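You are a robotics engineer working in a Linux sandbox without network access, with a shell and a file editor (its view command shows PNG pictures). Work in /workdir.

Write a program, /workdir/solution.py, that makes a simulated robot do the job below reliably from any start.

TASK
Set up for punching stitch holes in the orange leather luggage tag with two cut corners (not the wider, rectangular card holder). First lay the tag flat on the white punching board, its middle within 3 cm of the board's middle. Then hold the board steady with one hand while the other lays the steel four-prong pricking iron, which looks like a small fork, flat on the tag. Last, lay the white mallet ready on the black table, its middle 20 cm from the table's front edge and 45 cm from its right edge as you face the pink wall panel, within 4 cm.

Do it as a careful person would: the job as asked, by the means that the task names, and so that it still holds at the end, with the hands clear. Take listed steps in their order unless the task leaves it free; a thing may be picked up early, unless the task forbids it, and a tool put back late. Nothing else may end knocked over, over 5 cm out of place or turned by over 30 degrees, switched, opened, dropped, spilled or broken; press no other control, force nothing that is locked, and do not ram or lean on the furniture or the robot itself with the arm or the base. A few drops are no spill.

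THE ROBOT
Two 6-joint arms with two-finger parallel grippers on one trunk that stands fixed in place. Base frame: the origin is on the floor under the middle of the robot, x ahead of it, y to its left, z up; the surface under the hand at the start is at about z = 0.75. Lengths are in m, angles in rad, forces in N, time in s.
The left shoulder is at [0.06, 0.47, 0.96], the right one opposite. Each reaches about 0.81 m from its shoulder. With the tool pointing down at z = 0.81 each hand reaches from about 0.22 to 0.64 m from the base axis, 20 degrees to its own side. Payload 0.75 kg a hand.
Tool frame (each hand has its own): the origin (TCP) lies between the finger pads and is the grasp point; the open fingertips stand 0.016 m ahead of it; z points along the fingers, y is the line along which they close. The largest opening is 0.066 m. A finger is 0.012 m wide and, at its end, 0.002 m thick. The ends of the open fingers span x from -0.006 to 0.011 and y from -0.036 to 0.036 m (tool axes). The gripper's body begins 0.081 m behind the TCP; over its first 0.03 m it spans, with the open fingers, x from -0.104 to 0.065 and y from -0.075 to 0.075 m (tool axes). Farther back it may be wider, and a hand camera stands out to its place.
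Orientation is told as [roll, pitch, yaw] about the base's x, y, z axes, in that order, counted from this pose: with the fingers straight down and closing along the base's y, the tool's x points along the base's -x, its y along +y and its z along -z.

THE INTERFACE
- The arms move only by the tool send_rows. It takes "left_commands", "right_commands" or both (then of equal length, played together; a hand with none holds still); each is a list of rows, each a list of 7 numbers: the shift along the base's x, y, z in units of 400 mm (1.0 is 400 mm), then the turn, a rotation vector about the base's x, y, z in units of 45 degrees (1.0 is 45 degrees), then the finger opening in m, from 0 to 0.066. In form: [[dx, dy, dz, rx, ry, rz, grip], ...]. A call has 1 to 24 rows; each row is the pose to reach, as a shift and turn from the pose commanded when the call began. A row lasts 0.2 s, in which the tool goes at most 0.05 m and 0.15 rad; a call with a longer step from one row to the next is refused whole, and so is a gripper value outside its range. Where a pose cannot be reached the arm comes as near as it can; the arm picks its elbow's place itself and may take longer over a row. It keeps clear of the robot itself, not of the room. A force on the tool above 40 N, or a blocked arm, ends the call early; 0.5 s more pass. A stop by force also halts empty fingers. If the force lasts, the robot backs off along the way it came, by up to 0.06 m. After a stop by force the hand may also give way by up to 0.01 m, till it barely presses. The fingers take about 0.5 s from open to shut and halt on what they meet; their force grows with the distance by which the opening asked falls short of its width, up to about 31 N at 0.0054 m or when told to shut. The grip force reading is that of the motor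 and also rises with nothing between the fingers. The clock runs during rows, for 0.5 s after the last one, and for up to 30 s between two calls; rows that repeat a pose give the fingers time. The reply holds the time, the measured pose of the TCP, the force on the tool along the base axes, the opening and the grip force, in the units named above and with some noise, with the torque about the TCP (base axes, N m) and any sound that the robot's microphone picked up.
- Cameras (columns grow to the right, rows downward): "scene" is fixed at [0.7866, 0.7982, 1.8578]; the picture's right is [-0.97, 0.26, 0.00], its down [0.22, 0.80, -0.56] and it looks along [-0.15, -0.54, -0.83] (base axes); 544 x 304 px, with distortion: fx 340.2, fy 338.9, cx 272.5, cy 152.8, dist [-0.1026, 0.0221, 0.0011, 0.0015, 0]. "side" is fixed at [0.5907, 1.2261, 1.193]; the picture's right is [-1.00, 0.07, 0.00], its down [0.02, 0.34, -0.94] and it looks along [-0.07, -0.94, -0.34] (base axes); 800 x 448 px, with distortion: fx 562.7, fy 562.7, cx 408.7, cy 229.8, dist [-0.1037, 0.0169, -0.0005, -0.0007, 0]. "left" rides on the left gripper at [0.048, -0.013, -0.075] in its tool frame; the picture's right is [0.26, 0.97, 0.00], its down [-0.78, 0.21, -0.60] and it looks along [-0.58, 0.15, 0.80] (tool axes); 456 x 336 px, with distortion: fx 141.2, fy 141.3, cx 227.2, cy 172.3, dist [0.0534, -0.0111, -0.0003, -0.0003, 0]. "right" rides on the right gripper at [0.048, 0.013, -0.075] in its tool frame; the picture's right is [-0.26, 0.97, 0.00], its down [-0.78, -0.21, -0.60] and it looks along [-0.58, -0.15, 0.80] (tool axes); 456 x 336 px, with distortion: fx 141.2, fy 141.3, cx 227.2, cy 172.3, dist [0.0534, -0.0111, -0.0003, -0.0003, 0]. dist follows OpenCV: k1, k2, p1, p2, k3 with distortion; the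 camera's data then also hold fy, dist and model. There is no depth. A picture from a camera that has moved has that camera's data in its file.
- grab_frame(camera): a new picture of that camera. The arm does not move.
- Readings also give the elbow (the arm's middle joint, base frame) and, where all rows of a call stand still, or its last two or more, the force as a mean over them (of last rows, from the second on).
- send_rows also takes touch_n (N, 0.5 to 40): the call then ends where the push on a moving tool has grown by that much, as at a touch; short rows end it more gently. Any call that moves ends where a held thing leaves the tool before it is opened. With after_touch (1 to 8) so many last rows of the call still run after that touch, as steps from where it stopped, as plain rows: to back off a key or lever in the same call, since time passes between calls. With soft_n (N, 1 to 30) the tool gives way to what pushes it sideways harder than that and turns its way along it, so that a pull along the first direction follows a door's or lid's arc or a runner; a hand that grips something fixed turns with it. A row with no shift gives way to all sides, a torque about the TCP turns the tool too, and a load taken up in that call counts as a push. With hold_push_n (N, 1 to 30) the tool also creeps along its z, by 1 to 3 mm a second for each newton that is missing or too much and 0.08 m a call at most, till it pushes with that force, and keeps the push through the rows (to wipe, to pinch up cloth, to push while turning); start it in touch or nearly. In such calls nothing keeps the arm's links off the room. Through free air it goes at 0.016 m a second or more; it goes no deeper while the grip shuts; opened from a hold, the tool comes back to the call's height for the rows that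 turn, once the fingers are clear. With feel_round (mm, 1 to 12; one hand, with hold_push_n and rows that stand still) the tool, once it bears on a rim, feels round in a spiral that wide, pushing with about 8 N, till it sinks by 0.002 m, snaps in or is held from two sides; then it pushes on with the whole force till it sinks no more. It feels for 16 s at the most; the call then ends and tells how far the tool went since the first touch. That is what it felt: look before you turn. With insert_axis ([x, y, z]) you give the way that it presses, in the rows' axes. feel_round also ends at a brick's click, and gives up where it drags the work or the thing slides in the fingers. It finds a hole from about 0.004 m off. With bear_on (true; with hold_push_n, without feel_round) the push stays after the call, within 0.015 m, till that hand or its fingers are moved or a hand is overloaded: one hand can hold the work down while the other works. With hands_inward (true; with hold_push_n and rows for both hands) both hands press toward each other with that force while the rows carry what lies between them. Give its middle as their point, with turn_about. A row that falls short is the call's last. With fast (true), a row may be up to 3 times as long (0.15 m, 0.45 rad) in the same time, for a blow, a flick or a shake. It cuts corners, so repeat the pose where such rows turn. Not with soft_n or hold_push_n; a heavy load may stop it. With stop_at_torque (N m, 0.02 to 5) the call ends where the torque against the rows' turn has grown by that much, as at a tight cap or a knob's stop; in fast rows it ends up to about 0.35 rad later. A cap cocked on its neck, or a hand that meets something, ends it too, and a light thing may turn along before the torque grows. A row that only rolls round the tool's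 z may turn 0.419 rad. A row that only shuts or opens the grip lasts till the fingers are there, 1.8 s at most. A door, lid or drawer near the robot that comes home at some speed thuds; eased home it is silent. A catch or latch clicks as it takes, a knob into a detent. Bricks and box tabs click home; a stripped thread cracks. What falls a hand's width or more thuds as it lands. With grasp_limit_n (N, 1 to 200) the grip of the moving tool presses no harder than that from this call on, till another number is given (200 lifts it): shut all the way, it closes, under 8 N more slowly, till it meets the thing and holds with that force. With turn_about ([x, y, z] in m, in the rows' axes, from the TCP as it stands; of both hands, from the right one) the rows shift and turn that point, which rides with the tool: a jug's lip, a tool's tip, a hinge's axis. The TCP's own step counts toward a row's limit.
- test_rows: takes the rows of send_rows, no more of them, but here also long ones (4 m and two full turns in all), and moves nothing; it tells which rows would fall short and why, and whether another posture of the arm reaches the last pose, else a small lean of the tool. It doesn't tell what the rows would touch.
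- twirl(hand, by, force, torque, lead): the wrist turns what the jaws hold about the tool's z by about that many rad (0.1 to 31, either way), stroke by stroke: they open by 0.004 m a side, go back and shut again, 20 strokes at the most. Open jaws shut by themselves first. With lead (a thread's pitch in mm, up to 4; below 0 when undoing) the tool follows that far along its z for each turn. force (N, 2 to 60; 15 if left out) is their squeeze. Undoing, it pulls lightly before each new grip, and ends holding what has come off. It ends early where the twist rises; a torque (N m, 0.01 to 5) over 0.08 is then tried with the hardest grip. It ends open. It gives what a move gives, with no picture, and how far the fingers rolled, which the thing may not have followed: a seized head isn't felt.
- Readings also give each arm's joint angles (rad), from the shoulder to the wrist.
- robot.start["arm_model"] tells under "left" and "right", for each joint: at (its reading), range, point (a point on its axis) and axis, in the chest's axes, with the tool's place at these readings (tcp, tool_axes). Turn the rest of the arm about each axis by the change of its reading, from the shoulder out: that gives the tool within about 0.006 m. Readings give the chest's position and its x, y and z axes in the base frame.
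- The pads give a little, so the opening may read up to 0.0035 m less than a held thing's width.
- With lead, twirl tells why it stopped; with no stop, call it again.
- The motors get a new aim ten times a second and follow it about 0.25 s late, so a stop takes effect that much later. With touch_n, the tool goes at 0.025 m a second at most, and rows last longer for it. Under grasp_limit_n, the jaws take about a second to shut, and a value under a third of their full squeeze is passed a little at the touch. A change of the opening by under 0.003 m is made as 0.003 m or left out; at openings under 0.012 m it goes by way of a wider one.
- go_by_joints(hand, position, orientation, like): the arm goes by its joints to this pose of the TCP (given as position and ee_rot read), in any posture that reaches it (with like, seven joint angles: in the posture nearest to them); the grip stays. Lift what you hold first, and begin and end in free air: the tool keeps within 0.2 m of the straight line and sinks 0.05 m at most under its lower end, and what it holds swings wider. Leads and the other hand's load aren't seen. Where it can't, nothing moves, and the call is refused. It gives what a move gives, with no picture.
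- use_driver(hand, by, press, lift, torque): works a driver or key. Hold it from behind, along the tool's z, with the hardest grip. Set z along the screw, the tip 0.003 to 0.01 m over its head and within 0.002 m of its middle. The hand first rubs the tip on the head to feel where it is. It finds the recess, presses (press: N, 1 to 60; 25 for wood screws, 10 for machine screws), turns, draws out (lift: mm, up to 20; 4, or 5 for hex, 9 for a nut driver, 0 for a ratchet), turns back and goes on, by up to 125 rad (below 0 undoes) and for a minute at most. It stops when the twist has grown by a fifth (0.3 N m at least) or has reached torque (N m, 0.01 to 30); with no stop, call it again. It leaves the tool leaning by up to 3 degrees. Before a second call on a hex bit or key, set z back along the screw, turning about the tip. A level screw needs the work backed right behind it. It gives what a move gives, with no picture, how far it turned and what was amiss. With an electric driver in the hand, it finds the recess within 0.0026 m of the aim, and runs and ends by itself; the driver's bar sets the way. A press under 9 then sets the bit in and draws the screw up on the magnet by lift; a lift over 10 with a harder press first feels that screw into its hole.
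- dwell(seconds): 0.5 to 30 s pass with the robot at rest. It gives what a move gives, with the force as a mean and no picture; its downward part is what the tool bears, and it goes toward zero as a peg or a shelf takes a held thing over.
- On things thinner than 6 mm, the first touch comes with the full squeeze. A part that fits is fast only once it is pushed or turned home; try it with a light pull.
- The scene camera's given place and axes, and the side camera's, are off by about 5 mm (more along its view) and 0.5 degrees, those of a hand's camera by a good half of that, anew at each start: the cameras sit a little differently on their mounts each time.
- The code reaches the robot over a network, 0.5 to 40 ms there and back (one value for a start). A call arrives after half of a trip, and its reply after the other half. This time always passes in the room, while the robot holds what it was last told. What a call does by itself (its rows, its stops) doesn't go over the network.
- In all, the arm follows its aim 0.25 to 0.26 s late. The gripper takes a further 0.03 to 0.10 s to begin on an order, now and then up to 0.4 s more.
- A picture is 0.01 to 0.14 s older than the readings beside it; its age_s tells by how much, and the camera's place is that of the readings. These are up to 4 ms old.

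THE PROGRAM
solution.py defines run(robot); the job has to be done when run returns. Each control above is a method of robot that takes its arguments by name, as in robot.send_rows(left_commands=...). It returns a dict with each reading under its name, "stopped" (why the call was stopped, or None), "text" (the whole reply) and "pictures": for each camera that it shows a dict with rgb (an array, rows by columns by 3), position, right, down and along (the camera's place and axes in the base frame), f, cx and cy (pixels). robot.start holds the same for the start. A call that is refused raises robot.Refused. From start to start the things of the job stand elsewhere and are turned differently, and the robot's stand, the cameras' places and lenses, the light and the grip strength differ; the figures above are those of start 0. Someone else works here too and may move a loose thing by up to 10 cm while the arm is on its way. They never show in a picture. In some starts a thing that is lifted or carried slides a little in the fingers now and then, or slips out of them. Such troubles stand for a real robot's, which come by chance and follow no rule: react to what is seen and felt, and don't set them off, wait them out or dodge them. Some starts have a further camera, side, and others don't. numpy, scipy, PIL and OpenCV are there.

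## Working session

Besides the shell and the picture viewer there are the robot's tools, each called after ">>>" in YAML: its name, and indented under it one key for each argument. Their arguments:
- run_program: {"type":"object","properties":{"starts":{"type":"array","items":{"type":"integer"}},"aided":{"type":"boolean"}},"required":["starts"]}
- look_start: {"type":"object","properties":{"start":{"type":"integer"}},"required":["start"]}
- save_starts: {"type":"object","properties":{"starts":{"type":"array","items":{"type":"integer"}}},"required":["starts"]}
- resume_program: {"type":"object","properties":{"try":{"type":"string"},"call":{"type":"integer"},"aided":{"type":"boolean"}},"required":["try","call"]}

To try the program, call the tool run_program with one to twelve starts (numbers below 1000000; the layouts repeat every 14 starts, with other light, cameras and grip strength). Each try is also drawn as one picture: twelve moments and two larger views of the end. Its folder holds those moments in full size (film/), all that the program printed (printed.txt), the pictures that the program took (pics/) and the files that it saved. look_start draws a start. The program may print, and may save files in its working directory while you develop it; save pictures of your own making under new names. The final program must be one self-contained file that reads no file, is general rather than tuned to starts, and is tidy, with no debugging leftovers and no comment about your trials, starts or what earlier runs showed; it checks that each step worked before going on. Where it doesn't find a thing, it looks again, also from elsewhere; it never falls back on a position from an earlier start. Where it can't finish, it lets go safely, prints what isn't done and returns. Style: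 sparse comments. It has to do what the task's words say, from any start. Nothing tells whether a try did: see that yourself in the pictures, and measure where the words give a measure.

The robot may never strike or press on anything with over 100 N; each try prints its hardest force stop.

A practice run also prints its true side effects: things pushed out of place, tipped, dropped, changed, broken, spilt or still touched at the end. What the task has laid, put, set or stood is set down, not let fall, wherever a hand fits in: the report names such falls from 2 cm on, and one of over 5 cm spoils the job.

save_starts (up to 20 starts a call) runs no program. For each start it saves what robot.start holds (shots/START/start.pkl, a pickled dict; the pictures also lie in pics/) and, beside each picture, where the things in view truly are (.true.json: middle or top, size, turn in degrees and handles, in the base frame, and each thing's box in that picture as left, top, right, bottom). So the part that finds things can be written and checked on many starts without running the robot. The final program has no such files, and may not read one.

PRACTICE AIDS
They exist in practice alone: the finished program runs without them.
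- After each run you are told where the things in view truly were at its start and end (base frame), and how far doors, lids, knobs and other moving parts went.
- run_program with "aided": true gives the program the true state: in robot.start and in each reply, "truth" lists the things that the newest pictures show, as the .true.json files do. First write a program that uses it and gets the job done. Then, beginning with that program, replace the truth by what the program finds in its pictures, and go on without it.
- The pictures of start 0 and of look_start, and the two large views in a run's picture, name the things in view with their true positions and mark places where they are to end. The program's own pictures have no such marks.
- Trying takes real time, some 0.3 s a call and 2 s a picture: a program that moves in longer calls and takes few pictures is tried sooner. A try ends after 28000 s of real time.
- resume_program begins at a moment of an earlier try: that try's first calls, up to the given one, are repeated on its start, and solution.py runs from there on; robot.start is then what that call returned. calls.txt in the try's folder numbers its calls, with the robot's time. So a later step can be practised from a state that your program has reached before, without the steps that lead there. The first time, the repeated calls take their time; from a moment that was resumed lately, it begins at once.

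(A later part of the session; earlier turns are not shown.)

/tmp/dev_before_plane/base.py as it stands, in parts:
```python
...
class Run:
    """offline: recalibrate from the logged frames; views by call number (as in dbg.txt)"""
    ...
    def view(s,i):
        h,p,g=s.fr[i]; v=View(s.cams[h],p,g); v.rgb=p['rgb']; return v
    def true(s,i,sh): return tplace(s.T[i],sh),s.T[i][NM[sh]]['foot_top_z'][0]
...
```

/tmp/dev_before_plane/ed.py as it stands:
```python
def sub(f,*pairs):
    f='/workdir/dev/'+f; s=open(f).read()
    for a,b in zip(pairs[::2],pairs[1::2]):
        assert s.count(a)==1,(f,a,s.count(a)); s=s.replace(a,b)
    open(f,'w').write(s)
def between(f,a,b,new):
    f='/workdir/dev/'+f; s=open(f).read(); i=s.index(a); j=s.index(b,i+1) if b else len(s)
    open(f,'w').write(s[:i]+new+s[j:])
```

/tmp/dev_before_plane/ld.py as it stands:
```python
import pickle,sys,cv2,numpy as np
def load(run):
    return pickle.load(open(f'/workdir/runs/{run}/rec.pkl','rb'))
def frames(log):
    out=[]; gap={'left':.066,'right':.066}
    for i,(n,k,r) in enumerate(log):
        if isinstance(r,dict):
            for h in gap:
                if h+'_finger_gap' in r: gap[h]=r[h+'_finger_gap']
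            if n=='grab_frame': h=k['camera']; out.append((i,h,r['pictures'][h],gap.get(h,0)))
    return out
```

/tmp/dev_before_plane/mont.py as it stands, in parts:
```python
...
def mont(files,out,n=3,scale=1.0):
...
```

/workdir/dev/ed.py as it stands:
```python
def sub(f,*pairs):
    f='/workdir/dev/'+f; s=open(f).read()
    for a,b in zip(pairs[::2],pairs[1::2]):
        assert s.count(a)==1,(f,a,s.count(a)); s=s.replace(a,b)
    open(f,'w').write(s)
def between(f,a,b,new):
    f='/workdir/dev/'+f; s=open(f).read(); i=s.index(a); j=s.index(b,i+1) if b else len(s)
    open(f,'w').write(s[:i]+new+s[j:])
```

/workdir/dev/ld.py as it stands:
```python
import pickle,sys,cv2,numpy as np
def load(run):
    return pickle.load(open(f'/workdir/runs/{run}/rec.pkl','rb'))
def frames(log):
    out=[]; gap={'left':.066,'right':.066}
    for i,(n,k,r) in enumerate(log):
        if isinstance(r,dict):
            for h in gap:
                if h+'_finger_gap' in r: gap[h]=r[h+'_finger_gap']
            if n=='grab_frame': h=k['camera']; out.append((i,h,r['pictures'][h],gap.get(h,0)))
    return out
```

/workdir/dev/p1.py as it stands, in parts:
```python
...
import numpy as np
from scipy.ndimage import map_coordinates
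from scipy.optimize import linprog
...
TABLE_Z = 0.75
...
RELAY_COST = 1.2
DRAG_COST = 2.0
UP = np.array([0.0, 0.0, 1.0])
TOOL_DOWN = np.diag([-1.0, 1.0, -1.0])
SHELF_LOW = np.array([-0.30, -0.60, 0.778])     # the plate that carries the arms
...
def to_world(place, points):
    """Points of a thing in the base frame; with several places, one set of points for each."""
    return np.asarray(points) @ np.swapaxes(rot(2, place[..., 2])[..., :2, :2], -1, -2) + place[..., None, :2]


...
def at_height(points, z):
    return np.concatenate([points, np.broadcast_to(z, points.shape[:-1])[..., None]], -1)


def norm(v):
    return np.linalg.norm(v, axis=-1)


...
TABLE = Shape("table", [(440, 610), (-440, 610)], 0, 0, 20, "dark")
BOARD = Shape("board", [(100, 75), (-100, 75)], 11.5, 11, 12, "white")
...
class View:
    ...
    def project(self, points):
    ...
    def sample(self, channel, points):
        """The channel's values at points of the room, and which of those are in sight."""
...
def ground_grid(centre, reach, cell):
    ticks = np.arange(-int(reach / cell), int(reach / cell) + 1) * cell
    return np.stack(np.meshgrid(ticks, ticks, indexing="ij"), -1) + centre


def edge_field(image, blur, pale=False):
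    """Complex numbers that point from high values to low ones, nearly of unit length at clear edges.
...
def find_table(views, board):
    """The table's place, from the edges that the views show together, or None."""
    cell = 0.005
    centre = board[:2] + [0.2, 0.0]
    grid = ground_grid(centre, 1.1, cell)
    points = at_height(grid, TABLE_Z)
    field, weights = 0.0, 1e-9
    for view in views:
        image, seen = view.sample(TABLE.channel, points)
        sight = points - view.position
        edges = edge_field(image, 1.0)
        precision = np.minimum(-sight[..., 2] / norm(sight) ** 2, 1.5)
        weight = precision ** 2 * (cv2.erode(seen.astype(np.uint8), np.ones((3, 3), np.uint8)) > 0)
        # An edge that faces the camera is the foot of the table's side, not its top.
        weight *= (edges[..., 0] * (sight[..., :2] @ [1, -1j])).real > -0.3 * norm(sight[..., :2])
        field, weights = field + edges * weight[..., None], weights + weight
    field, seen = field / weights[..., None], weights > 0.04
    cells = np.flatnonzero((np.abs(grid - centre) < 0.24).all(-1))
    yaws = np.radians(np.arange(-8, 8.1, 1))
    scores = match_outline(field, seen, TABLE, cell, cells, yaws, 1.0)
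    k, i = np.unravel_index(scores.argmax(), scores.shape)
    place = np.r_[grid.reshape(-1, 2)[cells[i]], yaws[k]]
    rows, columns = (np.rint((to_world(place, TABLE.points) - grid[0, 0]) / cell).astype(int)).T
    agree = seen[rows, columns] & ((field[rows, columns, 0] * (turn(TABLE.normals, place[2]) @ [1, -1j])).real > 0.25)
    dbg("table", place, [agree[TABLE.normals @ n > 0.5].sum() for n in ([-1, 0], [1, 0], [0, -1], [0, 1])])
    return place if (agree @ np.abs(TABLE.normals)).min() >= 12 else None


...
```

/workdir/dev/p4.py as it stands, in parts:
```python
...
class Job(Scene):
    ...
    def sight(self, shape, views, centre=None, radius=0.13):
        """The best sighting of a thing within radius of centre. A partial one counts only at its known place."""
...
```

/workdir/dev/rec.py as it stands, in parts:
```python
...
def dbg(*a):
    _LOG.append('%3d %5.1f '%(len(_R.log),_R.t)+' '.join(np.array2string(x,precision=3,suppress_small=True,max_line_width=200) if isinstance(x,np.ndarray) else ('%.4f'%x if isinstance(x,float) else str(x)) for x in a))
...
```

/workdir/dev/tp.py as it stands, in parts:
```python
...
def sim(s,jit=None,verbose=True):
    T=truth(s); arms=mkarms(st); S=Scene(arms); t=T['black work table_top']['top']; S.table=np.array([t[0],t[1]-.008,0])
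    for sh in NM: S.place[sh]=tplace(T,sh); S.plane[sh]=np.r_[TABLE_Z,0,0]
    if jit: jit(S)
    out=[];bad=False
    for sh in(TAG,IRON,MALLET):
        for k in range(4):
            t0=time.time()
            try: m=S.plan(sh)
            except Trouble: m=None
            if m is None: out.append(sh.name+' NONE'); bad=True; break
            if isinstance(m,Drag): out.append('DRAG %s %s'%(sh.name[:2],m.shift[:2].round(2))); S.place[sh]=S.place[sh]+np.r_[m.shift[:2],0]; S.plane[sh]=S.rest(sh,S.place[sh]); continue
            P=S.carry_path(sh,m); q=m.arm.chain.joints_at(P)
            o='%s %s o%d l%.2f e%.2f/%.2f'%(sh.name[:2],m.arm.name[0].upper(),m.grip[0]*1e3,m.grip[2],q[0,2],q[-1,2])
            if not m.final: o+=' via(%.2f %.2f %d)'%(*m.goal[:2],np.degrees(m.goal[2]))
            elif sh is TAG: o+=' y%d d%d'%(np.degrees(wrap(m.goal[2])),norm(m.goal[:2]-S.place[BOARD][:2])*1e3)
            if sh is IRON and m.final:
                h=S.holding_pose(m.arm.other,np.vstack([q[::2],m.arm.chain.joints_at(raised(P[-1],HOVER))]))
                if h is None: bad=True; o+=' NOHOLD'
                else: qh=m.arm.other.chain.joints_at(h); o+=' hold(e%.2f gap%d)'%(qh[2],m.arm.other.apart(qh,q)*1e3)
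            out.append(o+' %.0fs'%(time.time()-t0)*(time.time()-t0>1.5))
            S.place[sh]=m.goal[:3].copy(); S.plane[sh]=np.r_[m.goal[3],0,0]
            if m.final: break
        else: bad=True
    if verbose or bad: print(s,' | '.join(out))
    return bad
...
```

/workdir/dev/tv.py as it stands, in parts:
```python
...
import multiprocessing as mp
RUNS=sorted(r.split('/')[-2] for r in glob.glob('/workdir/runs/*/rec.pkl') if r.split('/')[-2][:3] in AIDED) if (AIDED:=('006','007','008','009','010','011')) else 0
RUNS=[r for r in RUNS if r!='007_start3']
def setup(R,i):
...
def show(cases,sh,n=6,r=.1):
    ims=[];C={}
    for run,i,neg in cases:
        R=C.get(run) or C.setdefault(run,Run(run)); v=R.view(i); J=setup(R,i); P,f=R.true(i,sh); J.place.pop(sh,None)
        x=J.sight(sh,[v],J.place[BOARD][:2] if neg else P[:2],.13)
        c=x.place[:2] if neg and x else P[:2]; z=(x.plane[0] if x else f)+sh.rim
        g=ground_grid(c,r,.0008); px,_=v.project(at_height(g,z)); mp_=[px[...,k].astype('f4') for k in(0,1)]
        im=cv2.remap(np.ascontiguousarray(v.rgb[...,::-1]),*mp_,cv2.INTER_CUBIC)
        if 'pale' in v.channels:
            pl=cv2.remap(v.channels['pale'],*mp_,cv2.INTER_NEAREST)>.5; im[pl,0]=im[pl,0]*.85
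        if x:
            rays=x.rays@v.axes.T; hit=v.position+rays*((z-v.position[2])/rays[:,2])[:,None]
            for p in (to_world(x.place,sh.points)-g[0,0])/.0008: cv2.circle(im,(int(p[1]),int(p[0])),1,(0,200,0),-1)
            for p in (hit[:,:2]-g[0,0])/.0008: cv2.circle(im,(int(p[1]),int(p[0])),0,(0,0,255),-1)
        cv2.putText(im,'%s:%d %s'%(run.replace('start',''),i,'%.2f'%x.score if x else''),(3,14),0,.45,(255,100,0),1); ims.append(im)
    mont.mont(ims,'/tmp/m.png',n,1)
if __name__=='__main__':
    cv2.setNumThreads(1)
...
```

```bash
cd /workdir; cat > dev/lg.sh <<'E'
#!/bin/bash
# brief log of a run folder
grep -E 'PLAN|STOPPED|DRAG|again|NONE|drag\?|put .*False|pinch|hold |Trace|Error' $1/dbg.txt | grep -v ' hold [0-9.]* \[[^]]*\] 0' | sed 's/stopped in row \([0-9]*\) ([a-z ]*): /r\1 /; s/; the commanded.*//; s/(the readings.*//; s/pricking //' | cut -c1-120
E
chmod +x dev/lg.sh; for s in 2 4 10 11 12 13; do echo == $s; dev/lg.sh runs/010_start$s; done
```

```text
== 2
 35  52.0 PLAN tag right [0.   0.   0.45] [ 0.457 -0.027  5.004  0.761  1.093] True
 47  82.9 pinch tag -0.0011 0.0489
 51  87.2 STOPPED right r7 the held thing left the tool
 51  87.2 put 0.0000 False
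 55  92.0 PLAN tag right [ 0.     3.142 -0.45 ] [ 0.457 -0.027  5.004  0.761  1.093] True
 68 110.0 pinch tag 0.0021 0.0489
 84 131.2 PLAN iron left [ 0.    0.   -0.45] [ 0.457 -0.027 -1.286  0.764  0.   ] True
 95 146.0 pinch iron 0.0030 0.0057
104 156.3 hold 0.0009 [ 0.382 -0.094  0.776 -0.251  0.707 -2.101] [-8.7 -6.3  7.6]
121 182.2 PLAN mallet left [-0.027  3.142  0.   ] [0.292 0.035 1.745 0.75  0.   ] False
133 200.7 pinch mallet 0.0005 0.0099
143 215.4 PLAN mallet right [-0.027  0.     0.   ] [ 0.427 -0.202  1.309  0.75   0.   ] True
156 233.5 pinch mallet 0.0006 0.0096
== 4
 34  51.0 PLAN tag right [ 0.   0.  -0.3] [0.367 0.009 0.004 0.761 0.1  ] True
 44  82.8 pinch tag 0.0019 0.0490
 58  99.3 PLAN iron left [0.   0.   0.45] [0.364 0.01  3.162 0.764 0.   ] True
 71 115.4 pinch iron -0.0013 0.0053
 80 125.0 hold 0.0013 [ 0.452 -0.052  0.778  0.51   0.226  0.002] [-3.9 -3.4  7.1]
 96 157.2 PLAN mallet left [-0.027  0.     0.   ] [0.287 0.185 1.396 0.75  0.029] False
109 179.8 pinch mallet 0.0005 0.0095
121 200.2 PLAN mallet right [-0.018  0.    -0.6  ] [ 0.372 -0.151  2.356  0.75   0.   ] True
127 214.9 spot mallet NONE
132 226.9 PLAN mallet right [-0.018  0.    -0.6  ] [ 0.372 -0.151  2.356  0.75   0.   ] True
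138 242.2 spot mallet NONE
143 247.5 pinch mallet 0.0023 0.0097
== 10
 35  56.5 PLAN tag right [0.    3.142 0.   ] [ 0.337 -0.032  5.961  0.761  0.162] True
 48  94.2 pinch tag -0.0011 0.0490
 65 117.8 PLAN iron left [ 0.   0.  -0.3] [ 0.336 -0.032 -0.32   0.764  0.   ] True
 77 134.2 pinch iron 0.0011 0.0053
 85 144.1 hold 0.0034 [ 0.42  -0.098  0.778  0.501 -0.709  1.569] [-12.7  -7.9   7.4]
102 171.7 PLAN mallet left [-0.027  3.142  0.   ] [0.267 0.16  1.396 0.75  0.   ] False
115 190.6 pinch mallet 0.0008 0.0098
125 203.2 PLAN mallet right [-0.027  0.    -0.45 ] [ 0.377 -0.202  2.094  0.75   0.   ] True
139 222.3 pinch mallet -0.0009 0.0098
== 11
 35  59.5 PLAN tag right [ 0.     3.142 -0.45 ] [0.369 0.06  4.711 0.761 0.3  ] True
 46  94.3 pinch tag 0.0026 0.0490
 50 100.2 STOPPED right r14 the held thing left the tool
 50 100.2 put 0.0085 False
 54 105.0 spot tag NONE
 57 112.4 spot tag NONE
 60 119.8 spot tag NONE
 63 127.9 PLAN tag left [ 0.    0.   -0.15] [0.369 0.06  6.02  0.761 0.02 ] True
 75 141.9 pinch tag -0.0009 0.0491
 79 146.9 STOPPED left r8 the held thing left the tool
 79 146.9 put 0.0003 False
 83 151.8 PLAN tag left [0. 0. 0.] [ 0.369  0.06  -0.001  0.761  0.   ] True
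 93 165.3 pinch tag 0.0013 0.0000
 97 170.1 PLAN tag left [ 0.    0.   -0.15] [ 0.369  0.06  -0.001  0.761  0.076] True
111 183.9 pinch tag -0.0012 0.0490
128 202.2 PLAN iron left [0. 0. 0.] [ 0.37   0.061 -0.004  0.764  0.   ] True
140 216.3 pinch iron -0.0019 0.0053
152 229.4 hold 0.0359 [ 0.279 -0.004  0.813 -0.487 -0.203  1.575] [-1.3 -1.9 -8.7]
157 236.9 PLAN iron left [ 0.     3.142 -0.15 ] [ 0.37   0.061 -0.004  0.764  0.   ] True
172 258.7 pinch iron -0.0008 0.0054
182 270.1 hold 0.0006 [ 0.291 -0.004  0.778 -0.255  0.473 -2.094] [-4.7 -7.4  9.1]
202 302.7 PLAN mallet left [-0.027  3.142  0.45 ] [ 0.369 -0.105  5.498  0.75   0.166] True
216 319.2 pinch mallet -0.0025 0.0097
== 12
 35  53.4 PLAN tag right [0.   0.   0.45] [0.421 0.002 4.969 0.761 0.456] True
 40  77.8 spot tag NONE
 44  83.9 spot tag NONE
 46  85.6 spot tag NONE
 49  94.6 spot tag NONE
 52 102.5 spot tag NONE
 55 110.3 PLAN tag right [ 0.    0.   -0.45] [0.421 0.002 6.278 0.761 0.45 ] True
 67 128.4 pinch tag 0.0013 0.0490
 83 149.3 PLAN iron left [0.    3.142 0.45 ] [ 0.42   0.003 -0.001  0.764  0.   ] True
 97 168.9 pinch iron 0.0001 0.0056
108 179.6 hold -0.0010 [ 0.502 -0.065  0.775  0.491  0.477 -0.529] [-4.  -2.5  4.8]
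126 208.0 PLAN mallet left [-0.027  3.142  0.   ] [0.261 0.035 1.745 0.75  0.086] False
138 226.3 pinch mallet 0.0009 0.0098
148 242.0 PLAN mallet right [-0.027  0.     0.   ] [ 0.421 -0.163  1.047  0.75   0.   ] True
161 259.1 pinch mallet 0.0003 0.0095
== 13
 36  60.0 PLAN tag right [ 0.    0.   -0.15] [0.277 0.036 7.465 0.761 4.374] True
 47  90.4 pinch tag -0.0000 0.0493
 61 109.9 drag? 4.2990 0.3371
 74 128.2 DRAG iron left [0.244 0.322 0.769 0.    0.233 0.   ] [ 0.021 -0.021  0.     0.     0.     0.   ] 0.0011
 80 135.3 PLAN iron left [ 0.    0.   -0.15] [0.278 0.039 1.198 0.764 0.   ] True
 91 148.3 pinch iron 0.0006 0.0053
100 158.1 hold 0.0011 [ 0.349 -0.041  0.777  0.504 -0.474  1.571] [-0.7 -3.1  7. ]
103 163.6 STOPPED left r6 the held thing left the tool
103 163.6 put 0.0000 False
110 175.8 PLAN iron left [0. 0. 0.] [0.278 0.039 1.198 0.764 0.   ] True
122 187.2 pinch iron -0.0001 0.0053
132 197.9 hold -0.0015 [ 0.344 -0.046  0.774  0.252  0.707 -1.043] [-6.2 -6.2  4.5]
148 222.5 PLAN tag left [0.    3.142 0.   ] [0.279 0.042 1.726 0.761 0.   ] True
160 240.6 pinch tag 0.0006 0.0490
175 258.0 PLAN iron left [0.    3.142 0.   ] [ 0.279  0.04  -4.571  0.764  0.   ] True
178 262.6 PLAN iron left [0.    3.142 0.   ] [ 0.279  0.04  -4.571  0.764  0.   ] True
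189 273.7 pinch iron 0.0005 0.0056
189 273.7 hold inf [ 0.333 -0.019  0.774 -0.5   -0.7    0.   ] -0.0505
192 279.4 PLAN iron left [ 0.     3.142 -0.3  ] [ 0.279  0.04  -4.571  0.764  0.   ] True
203 290.7 pinch iron 0.0016 0.0053
203 290.7 hold inf [ 0.333 -0.019  0.774 -0.5   -0.7    0.   ] -0.0132
206 296.1 drag? 2.3737 4.1588
206 296.1 PLAN iron right [-0.009  0.    -0.15 ] [ 0.279  0.04  -4.571  0.764  0.   ] True
218 313.4 pinch iron -0.0001 0.0053
227 322.4 hold 0.0001 [ 0.325  0.132  0.776 -0.006  0.699  0.519] [-9.7  7.   6.4]
244 347.2 PLAN mallet left [-0.027  3.142  0.3  ] [0.417 0.01  4.538 0.75  0.   ] False
258 371.5 pinch mallet -0.0009 0.0098
268 386.9 PLAN mallet right [-0.027  3.142 -0.45 ] [ 0.352 -0.154  4.974  0.75   0.013] True
281 404.1 pinch mallet -0.0008 0.0095
```

View /workdir/runs/010_start13/film.png

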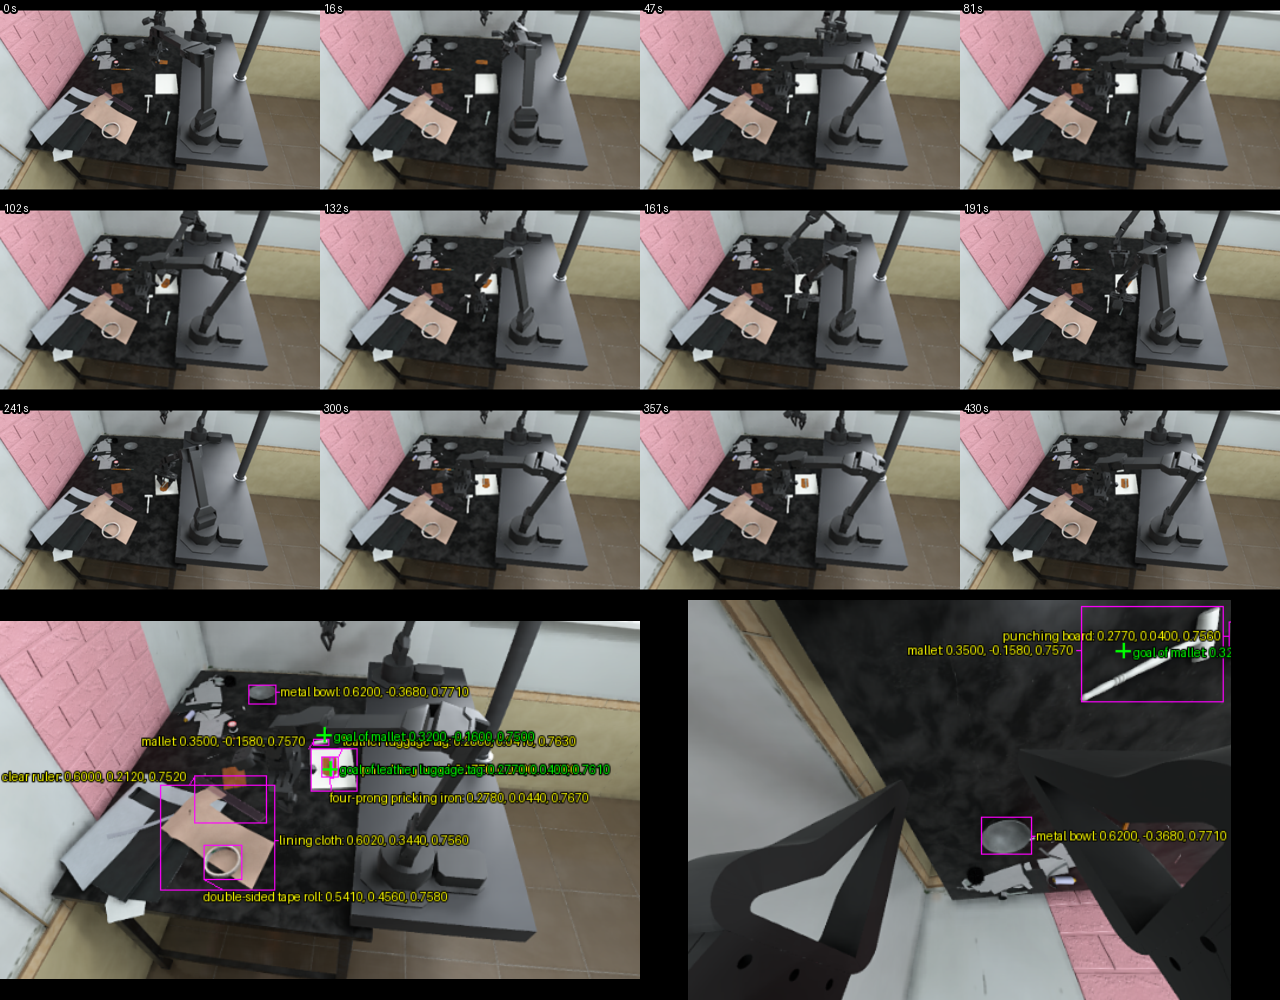

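```bash
cd /workdir; grep -h ' table ' runs/010_start*/dbg.txt | sed 's/np.int64//g'; echo; awk '$1>=120 && $1<=150' runs/010_start13/dbg.txt | grep -v '   other' | cut -c1-150; echo; awk '$1>=140 && $1<=157' runs/010_start11/dbg.txt | grep -v '   other' | cut -c1-170
```

```text
 35  56.5 table [ 0.617 -0.042  0.   ] [(59), (52), (44), (36)]
 35  59.5 table [0.609 0.055 0.   ] [(54), (51), (44), (10)]
 35  53.4 table [ 0.661 -0.003  0.   ] [(61), (53), (43), (22)]
 36  60.0 table [0.592 0.006 0.   ] [(41), (54), (43), (15)]
 35  52.0 table [ 0.667 -0.042  0.   ] [(47), (49), (43), (7)]
 34  51.0 table [0.612 0.009 0.   ] [(55), (49), (44), (19)]

120 184.7   press [ 0.96  -0.126 -0.077] 2.4231 [ 1.1 -0.5 22.3]
121 185.4   eased [ 0.855 -0.124 -0.079] [ 0.9 -1.6 14.5]
122 187.2 pinch pricking iron -0.0001 0.0053
122 187.2 hold 2.2486 [ 0.344 -0.046  0.775  0.25   0.7    5.236] 0.0364
126 190.9 has_moved board [-0.     0.002  0.006]
126 190.9 has_moved tag [-0.001  0.002  0.006]
128 194.2   before touch right [-0.9   -0.656  9.209 -0.834  3.464  3.386]
129 195.7   press [-0.912 -0.545 -0.673] 0.0000 [-8.  -7.1  6.3]
130 196.4   press [-0.529 -0.341 -1.378] 1.2950 [-6.7 -7.5  7.4]
131 197.2   press [-0.293  0.079 -1.49 ] 3.1830 [-8.9 -8.6 10.2]
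132 197.9   eased [-0.08   0.283 -1.488] [-6.2 -6.2  4.5]
132 197.9 hold -0.0015 [ 0.344 -0.046  0.774  0.252  0.707 -1.043] [-6.2 -6.2  4.5]
133 199.4 bear [ 0.345 -0.044  0.774  0.264  0.714 -1.036] [-9.1 -9.2 12.7] None
134 201.1 lifted 0.0053 [-1.609  1.07  -0.783  0.427  0.606  4.258]
135 204.4 carried 0.0053 [  4.165  -1.019   6.028 -25.325  13.282  -0.815]
136 205.2   before touch left [ 0.797 -0.385  8.877 -1.12  -2.258  1.033]
137 206.7   press [ 0.361 -0.295  1.062] 1.5619 [-5.5 12.8  5.5]
138 207.4   press [ 0.944 -1.198  1.062] 3.5616 [-6.3 12.4  8.3]
139 208.1   eased [ 0.939 -1.309  1.069] [-4.6  8.1  4.5]
139 208.1 put 0.0053 True
142 213.7 holder [ 0.345 -0.044  0.774  0.264  0.714 -1.036] [-9.1 -9.2 12.7]
146 220.5 TRUE leather lu [ 0.28   0.074  0.763 70.     0.   ]
146 220.5 TRUE punching b [  0.278   0.041   0.756 -81.      0.   ]
146 220.5 TRUE four-prong [  0.279   0.039   0.767  69.    180.   ]
146 220.5 spot pricking iron left [0.28  0.042 1.199] z 14.3 sl 0.00 score 0.77 sup 0.96 vis 1.00 grain 1.2
148 222.5 spot board left [0.279 0.042 1.726] z 0.0 sl 0.00 score 0.87 sup 1.00 vis 0.93 grain 1.8
148 222.5 spot tag left [0.281 0.075 1.215] z 11.5 sl 0.00 score 0.70 sup 0.98 vis 1.00 grain 1.8
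148 222.5 spot pricking iron left [0.281 0.041 1.215] z 14.3 sl 0.00 score 0.64 sup 0.82 vis 1.00 grain 1.7
148 222.5 direct tag 0.1460
148 222.5 PLAN tag left [0.    3.142 0.   ] [0.279 0.042 1.726 0.761 0.   ] True

140 216.3 pinch pricking iron -0.0019 0.0053
140 216.3 hold 3.8350 [ 0.283  0.001  0.777 -0.5   -0.233  1.571] 0.0202
144 220.2 has_moved board [ 0.001 -0.003 -0.004]
144 220.2 has_moved tag [ 0.    -0.003  0.   ]
150 226.2   before touch right [-0.531  0.333 27.968 -3.027 -2.968  4.592]
151 227.1   press [-0.531  0.333 27.968] 28.4679 [-1.2 -2.8  3.2]
152 229.4   eased [-3.547 -4.436 35.893] [-1.3 -1.9 -8.7]
152 229.4 hold 0.0359 [ 0.279 -0.004  0.813 -0.487 -0.203  1.575] [-1.3 -1.9 -8.7]
157 236.9 direct pricking iron 0.2839
157 236.9 PLAN pricking iron left [ 0.     3.142 -0.15 ] [ 0.37   0.061 -0.004  0.764  0.   ] True
```

```bash
cd /workdir/dev; python3 - <<'E'
from base import *
st,log=load('010_start11')
for i in (144,145,146,149,150): print(i+1,log[i][2]['text'][:420].replace('\n',' | '),'\n')
R=Run('010_start13'); J=R.job
ids=[i for i in R.fr if i<=36]; views=[R.view(i) for i in ids]; print(ids)
ims=[]
g=ground_grid(np.array([.56,0]),.75,.004)[40:-40]
for i,v in zip(ids,views):
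    pts=at_height(g,TABLE_Z); px,_=v.project(pts); seen=v.sample('dark',pts)[1]
    im=cv2.remap(np.ascontiguousarray(v.rgb[...,::-1]),px[...,0].astype('f4'),px[...,1].astype('f4'),cv2.INTER_LINEAR); im=(255*(im/255)**.6).astype('u1'); im[~seen]=(60,0,60)
    for p in (to_world(np.array([.56,0.0,0]),TABLE.points)-g[0,0])/.004: cv2.circle(im,(int(p[1]),int(p[0])),1,(0,255,0),-1)
    cv2.putText(im,'%d %s'%(i,v.camera.name),(3,14),0,.5,(0,255,255),1); ims.append(im)
mont.mont(ims[:15],'/tmp/m.png',5,1)
E
```

```text
145 time: 222.5 | left_position: [0.3133, 0.1783, 0.7651] | left_ee_rot: [0.014, -0.042, 0.327] | left_contact_force: [-4.3, 2.1, 7.9] | left_torque: [0.05, 0.07, 0.02] | left_finger_gap: 0.0053 | left_finger_force: 30.6 | left_joint angles: [0.878, 0.494, 0.0, 1.957, -0.066, 0.689, 1.255] | left_elbow: [0.1841, 0.32, 1.196] | right_position: [0.277, 0.0074, 0.8066] | right_ee_rot: [-0.517, -0.255, 1.599] | right_contact_force: [-1.9, -8.9, 4 

146 time: 223.2 | left_position: [0.3133, 0.1783, 0.7651] | left_ee_rot: [0.014, -0.042, 0.327] | left_contact_force: [-3.4, 2.4, 6.7] | left_torque: [0.04, 0.02, -0.02] | left_finger_gap: 0.0053 | left_finger_force: 31.2 | left_joint angles: [0.878, 0.494, 0.0, 1.957, -0.066, 0.689, 1.255] | left_elbow: [0.1841, 0.32, 1.196] | right_position: [0.2772, 0.0075, 0.8064] | right_ee_rot: [-0.519, -0.255, 1.599] | right_contact_force: [-1.6, -3.5, 

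147 time: 223.9 | left_position: [0.3134, 0.1783, 0.7651] | left_ee_rot: [0.014, -0.042, 0.327] | left_contact_force: [-3.8, 3.4, 7.0] | left_torque: [0.05, 0.04, 0.0] | left_finger_gap: 0.0053 | left_finger_force: 31.0 | left_joint angles: [0.878, 0.494, 0.0, 1.957, -0.066, 0.689, 1.255] | left_elbow: [0.1841, 0.32, 1.196] | right_position: [0.2772, 0.0076, 0.8063] | right_ee_rot: [-0.519, -0.255, 1.599] | right_contact_force: [-0.8, -4.0, 2 

150 time: 226.2 | left_position: [0.3135, 0.1782, 0.7651] | left_ee_rot: [0.012, -0.042, 0.326] | left_contact_force: [-3.4, 3.2, 8.3] | left_torque: [0.06, 0.03, 0.04] | left_finger_gap: 0.0053 | left_finger_force: 30.7 | left_joint angles: [0.878, 0.494, 0.0, 1.957, -0.066, 0.689, 1.255] | left_elbow: [0.1841, 0.32, 1.196] | right_position: [0.2771, 0.0076, 0.8061] | right_ee_rot: [-0.517, -0.255, 1.599] | right_contact_force: [-1.4, -3.0,  

151 time: 227.1 | left_position: [0.3135, 0.1782, 0.7651] | left_ee_rot: [0.012, -0.042, 0.326] | left_contact_force: [-2.6, 2.6, 7.5] | left_torque: [0.05, 0.02, 0.0] | left_finger_gap: 0.0053 | left_finger_force: 30.5 | left_joint angles: [0.878, 0.494, 0.0, 1.957, -0.066, 0.689, 1.255] | left_elbow: [0.1841, 0.32, 1.196] | right_position: [0.2771, 0.0076, 0.8061] | right_ee_rot: [-0.517, -0.255, 1.599] | right_contact_force: [-1.2, -2.8, 3 

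[3, 4, 6, 8, 10, 12, 15, 17, 19, 21, 23, 25, 27, 29, 31, 34, 35, 36]
```

View /tmp/m.png

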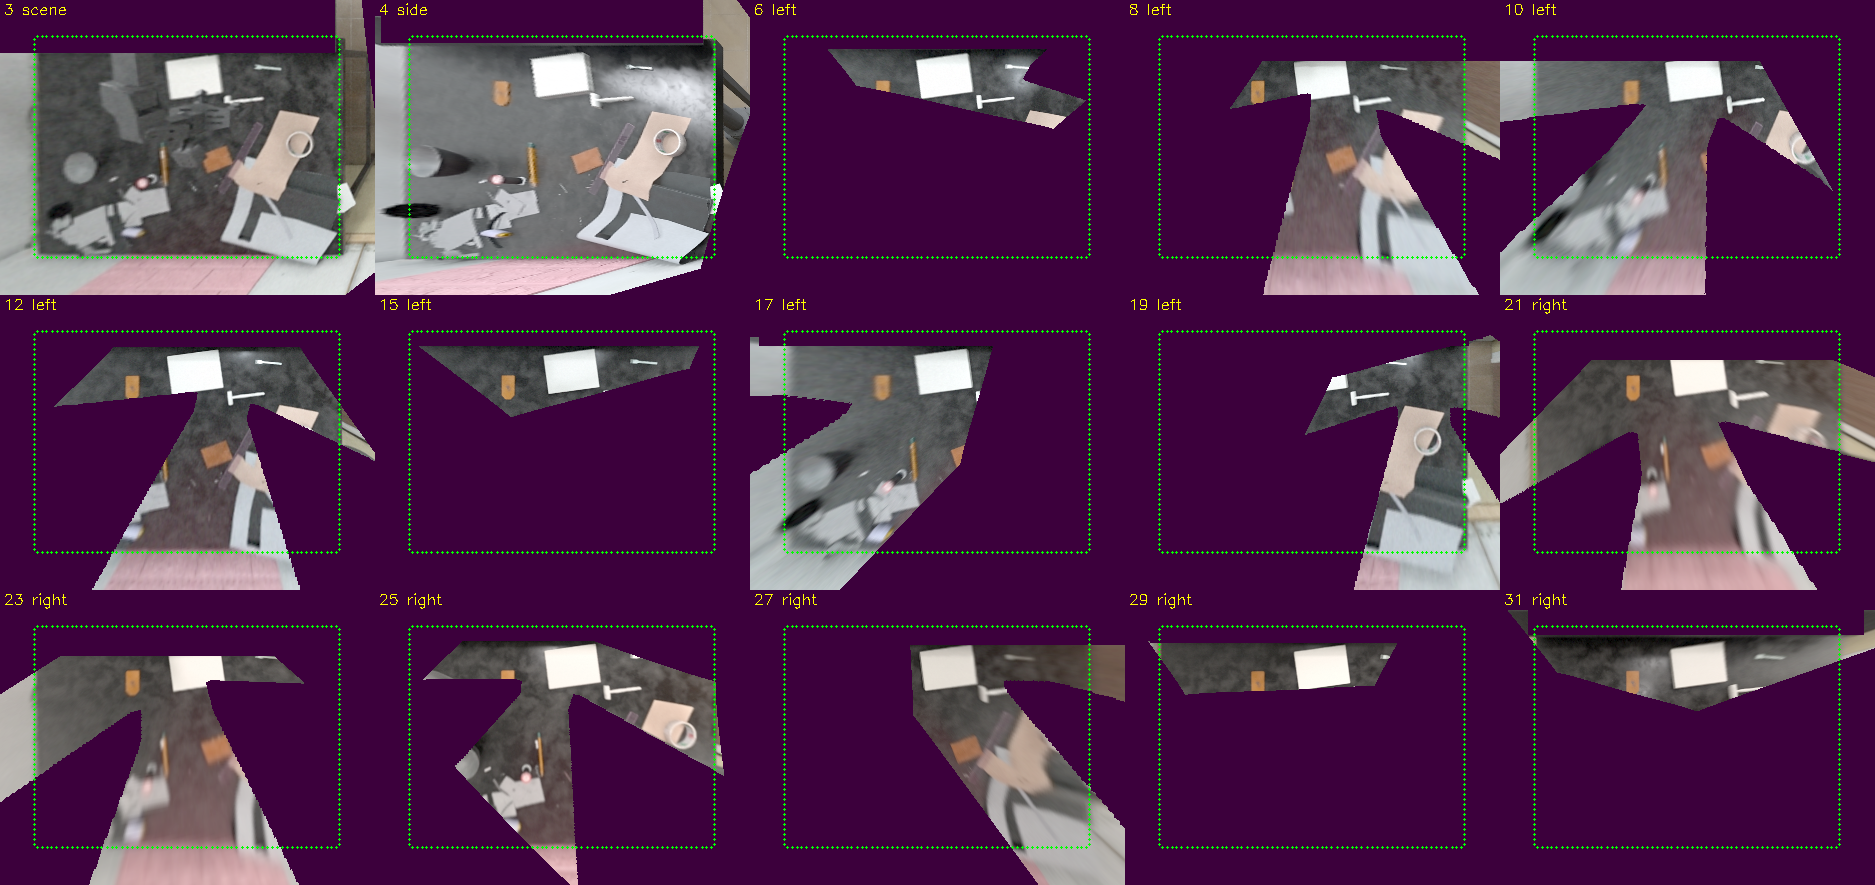

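```bash
cd /workdir/dev; export OMP_NUM_THREADS=1 OPENBLAS_NUM_THREADS=1; python3 - <<'E'
from base import *
st,log=load('010_start11')
for i in (144,149): print(i+1,log[i][2]['text'][470:1200].replace('\n',' | '),'\n')
E
cat > /tmp/e.py <<'E'
import sys; sys.path.insert(0,'/workdir/dev')
from ed import *
between('p1.py','        edges = edge_field(image, 1.0)\n','        # An edge that faces','''        edges = edge_field(image, 1.0)
        # Far edges are blurred; only their crests count.
        slopes = np.abs(np.gradient(cv2.GaussianBlur(image, (0, 0), 1.0)))
        crest = np.where(slopes[0] > slopes[1], slopes[0] >= cv2.dilate(slopes[0], np.ones((7, 1), np.uint8)),
                         slopes[1] >= cv2.dilate(slopes[1], np.ones((1, 7), np.uint8)))
        edges[..., 0] = 3 * gaussian_filter(edges[..., 0] * crest, 1.2)
        precision = np.minimum(-sight[..., 2] / norm(sight) ** 2, 1.5)
        weight = precision ** 2 * (cv2.erode(seen.astype(np.uint8), np.ones((ER, ER), np.uint8)) > 0)
''')
sub('p1.py','import map_coordinates','import gaussian_filter, map_coordinates','DRAG_COST = 2.0\n','DRAG_COST = 2.0\nER = int(__import__("os").environ.get("ER",7))\n')
E
python3 /tmp/e.py; cat > tt.py <<'E'
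from base import *
import base, multiprocessing as mp
def one(run):
    try: R=Run(run)
    except Exception as e: return run+' '+repr(e)
    J=R.job; ids=[]; n=0
    for i,(h,p,g) in R.fr.items():
        n+=h in('left','right')
        if n>14: break
        ids.append(i)
    L=[]; base.dbg=lambda *a:L.append(a)
    t=R.T[1]['black work table_top']['top']; B=R.true(5,BOARD)[0]; out=[]
    for sel in (ids,[i for i in ids if R.fr[i][0]!='side']):
        T=find_table([R.view(i) for i in sel],J.place[BOARD]); P=L[-1][1]
        out.append('%s%s %s'%('' if T is not None else 'NONE ',((P[:2]-[t[0],t[1]-.008])*1e3).round().astype(int),np.array(L[-1][2]))+(' yaw %d'%np.degrees(P[2]) if abs(P[2])>.001 else ''))
    return '%-12s x=%.2f boarderr %s  '%(run,t[0],((J.place[BOARD][:2]-B[:2])*1e3).round().astype(int))+' | '.join(out)
if __name__=='__main__':
    runs=sorted(r.split('/')[-2] for r in glob.glob('/workdir/runs/*/rec.pkl')); pre=sys.argv[1:] or ['005','006','007','009','010']
    runs=[r for r in runs if r[:3] in pre and r!='007_start3']
    with mp.Pool() as p: print('\n'.join(p.map(one,runs,1)))
E
ER=7 python3 tt.py
```

```text
145 _gap: 0.0126 | right_finger_force: 0.1 | right_joint angles: [1.3, 0.611, 0.0, 1.676, -0.792, 0.611, 0.375] | right_elbow: [0.119, -0.257, 1.1719] | right hand out of reach, approached as far as the arm can: row 5 (row 5: the arm would meet the robot's body; short by 0.004 m and 0.0 rad) | right joints allow a turn about the tool's z of: [2.618, -0.175] | chest position: [-0.0002, 0.0, 0.9599] | chest axes: [[1.0, 0.0, 0.0001], [0.0, 1.0, 0.0], [-0.0001, 0.0, 1.0]] 

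150 ger_gap: 0.0 | right_finger_force: 0.0 | right_joint angles: [1.3, 0.613, 0.0, 1.676, -0.794, 0.609, 0.379] | right_elbow: [0.1191, -0.2569, 1.171] | right hand out of reach, approached as far as the arm can: row 1 (row 1: the arm would meet the robot's body; short by 0.01 m and 0.0 rad) | right joints allow a turn about the tool's z of: [2.618, -0.175] | chest position: [-0.0002, 0.0, 0.9599] | chest axes: [[1.0, 0.0, 0.0001], [0.0, 1.0, 0.0], [-0.0001, 0.0, 1.0]] 

005_start1   x=0.61 boarderr [-3 -3]  [-1  4] [48 10 35 15] | [-1  4] [46 11 35 26]
006_start0   x=0.71 boarderr [0 2]  [-4 11] [30 49 36  7] | [-4 11] [33 50 38 25]
006_start2   x=0.66 boarderr [ 4 -3]  [2 7] [44 17 38  1] | [2 7] [45 17 39 23]
006_start4   x=0.61 boarderr [-4  0]  [-4 10] [29 22 42 17] yaw 1 | [-4 10] [24 29 42 28]
006_start7   x=0.71 boarderr [-9  3]  [-8  9] [46 43 44  9] | [-8  9] [52 43 44 37]
007_start10  x=0.61 boarderr [3 3]  [7 8] [56 45 44 18] | [7 8] [39 40 44 31]
007_start11  x=0.61 boarderr [-2  0]  [3 5] [44  3 44  3] | [3 5] [44  4 44  3]
007_start8   x=0.66 boarderr [-6 -5]  [-7  0] [54 28 44 12] yaw -1 | [-7  0] [56 31 41 27] yaw -1
007_start9   x=0.61 boarderr [-4 -2]  [4 7] [54 18 42 16] | [4 7] [57 19 42 25]
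009_start1   x=0.61 boarderr [-3 -3]  [-1  4] [48 13 31 17] | [-1  4] [46 14 32 27]
009_start3   x=0.61 boarderr [0 1]  [-3  5] [47 35 42 15] yaw 1 | [ 2 10] [45 38 38 28]
009_start5   x=0.66 boarderr [0 1]  [-2  9] [45 46 44 17] | [-2  9] [48 46 44 38]
010_start10  x=0.61 boarderr [3 3]  [7 8] [56 45 44 19] | [7 8] [40 40 44 31]
010_start11  x=0.61 boarderr [-1  0]  [4 5] [41  4 44  3] | [4 5] [41  6 44  3]
010_start12  x=0.66 boarderr [ 1 -8]  [ 1 -3] [58 41 43 19] | [1 2] [61 32 42 30]
010_start13  x=0.56 boarderr [1 0]  [-8  6] [ 0 40 40 11] | [-8  6] [ 0 44 40 19]
010_start2   x=0.66 boarderr [ 4 -3]  [2 7] [42  9 29  2] | [7 7] [44  4 28 21]
010_start4   x=0.61 boarderr [-3 -1]  [-3  9] [31 24 43 20] | [-3  9] [31 28 43 29]
```

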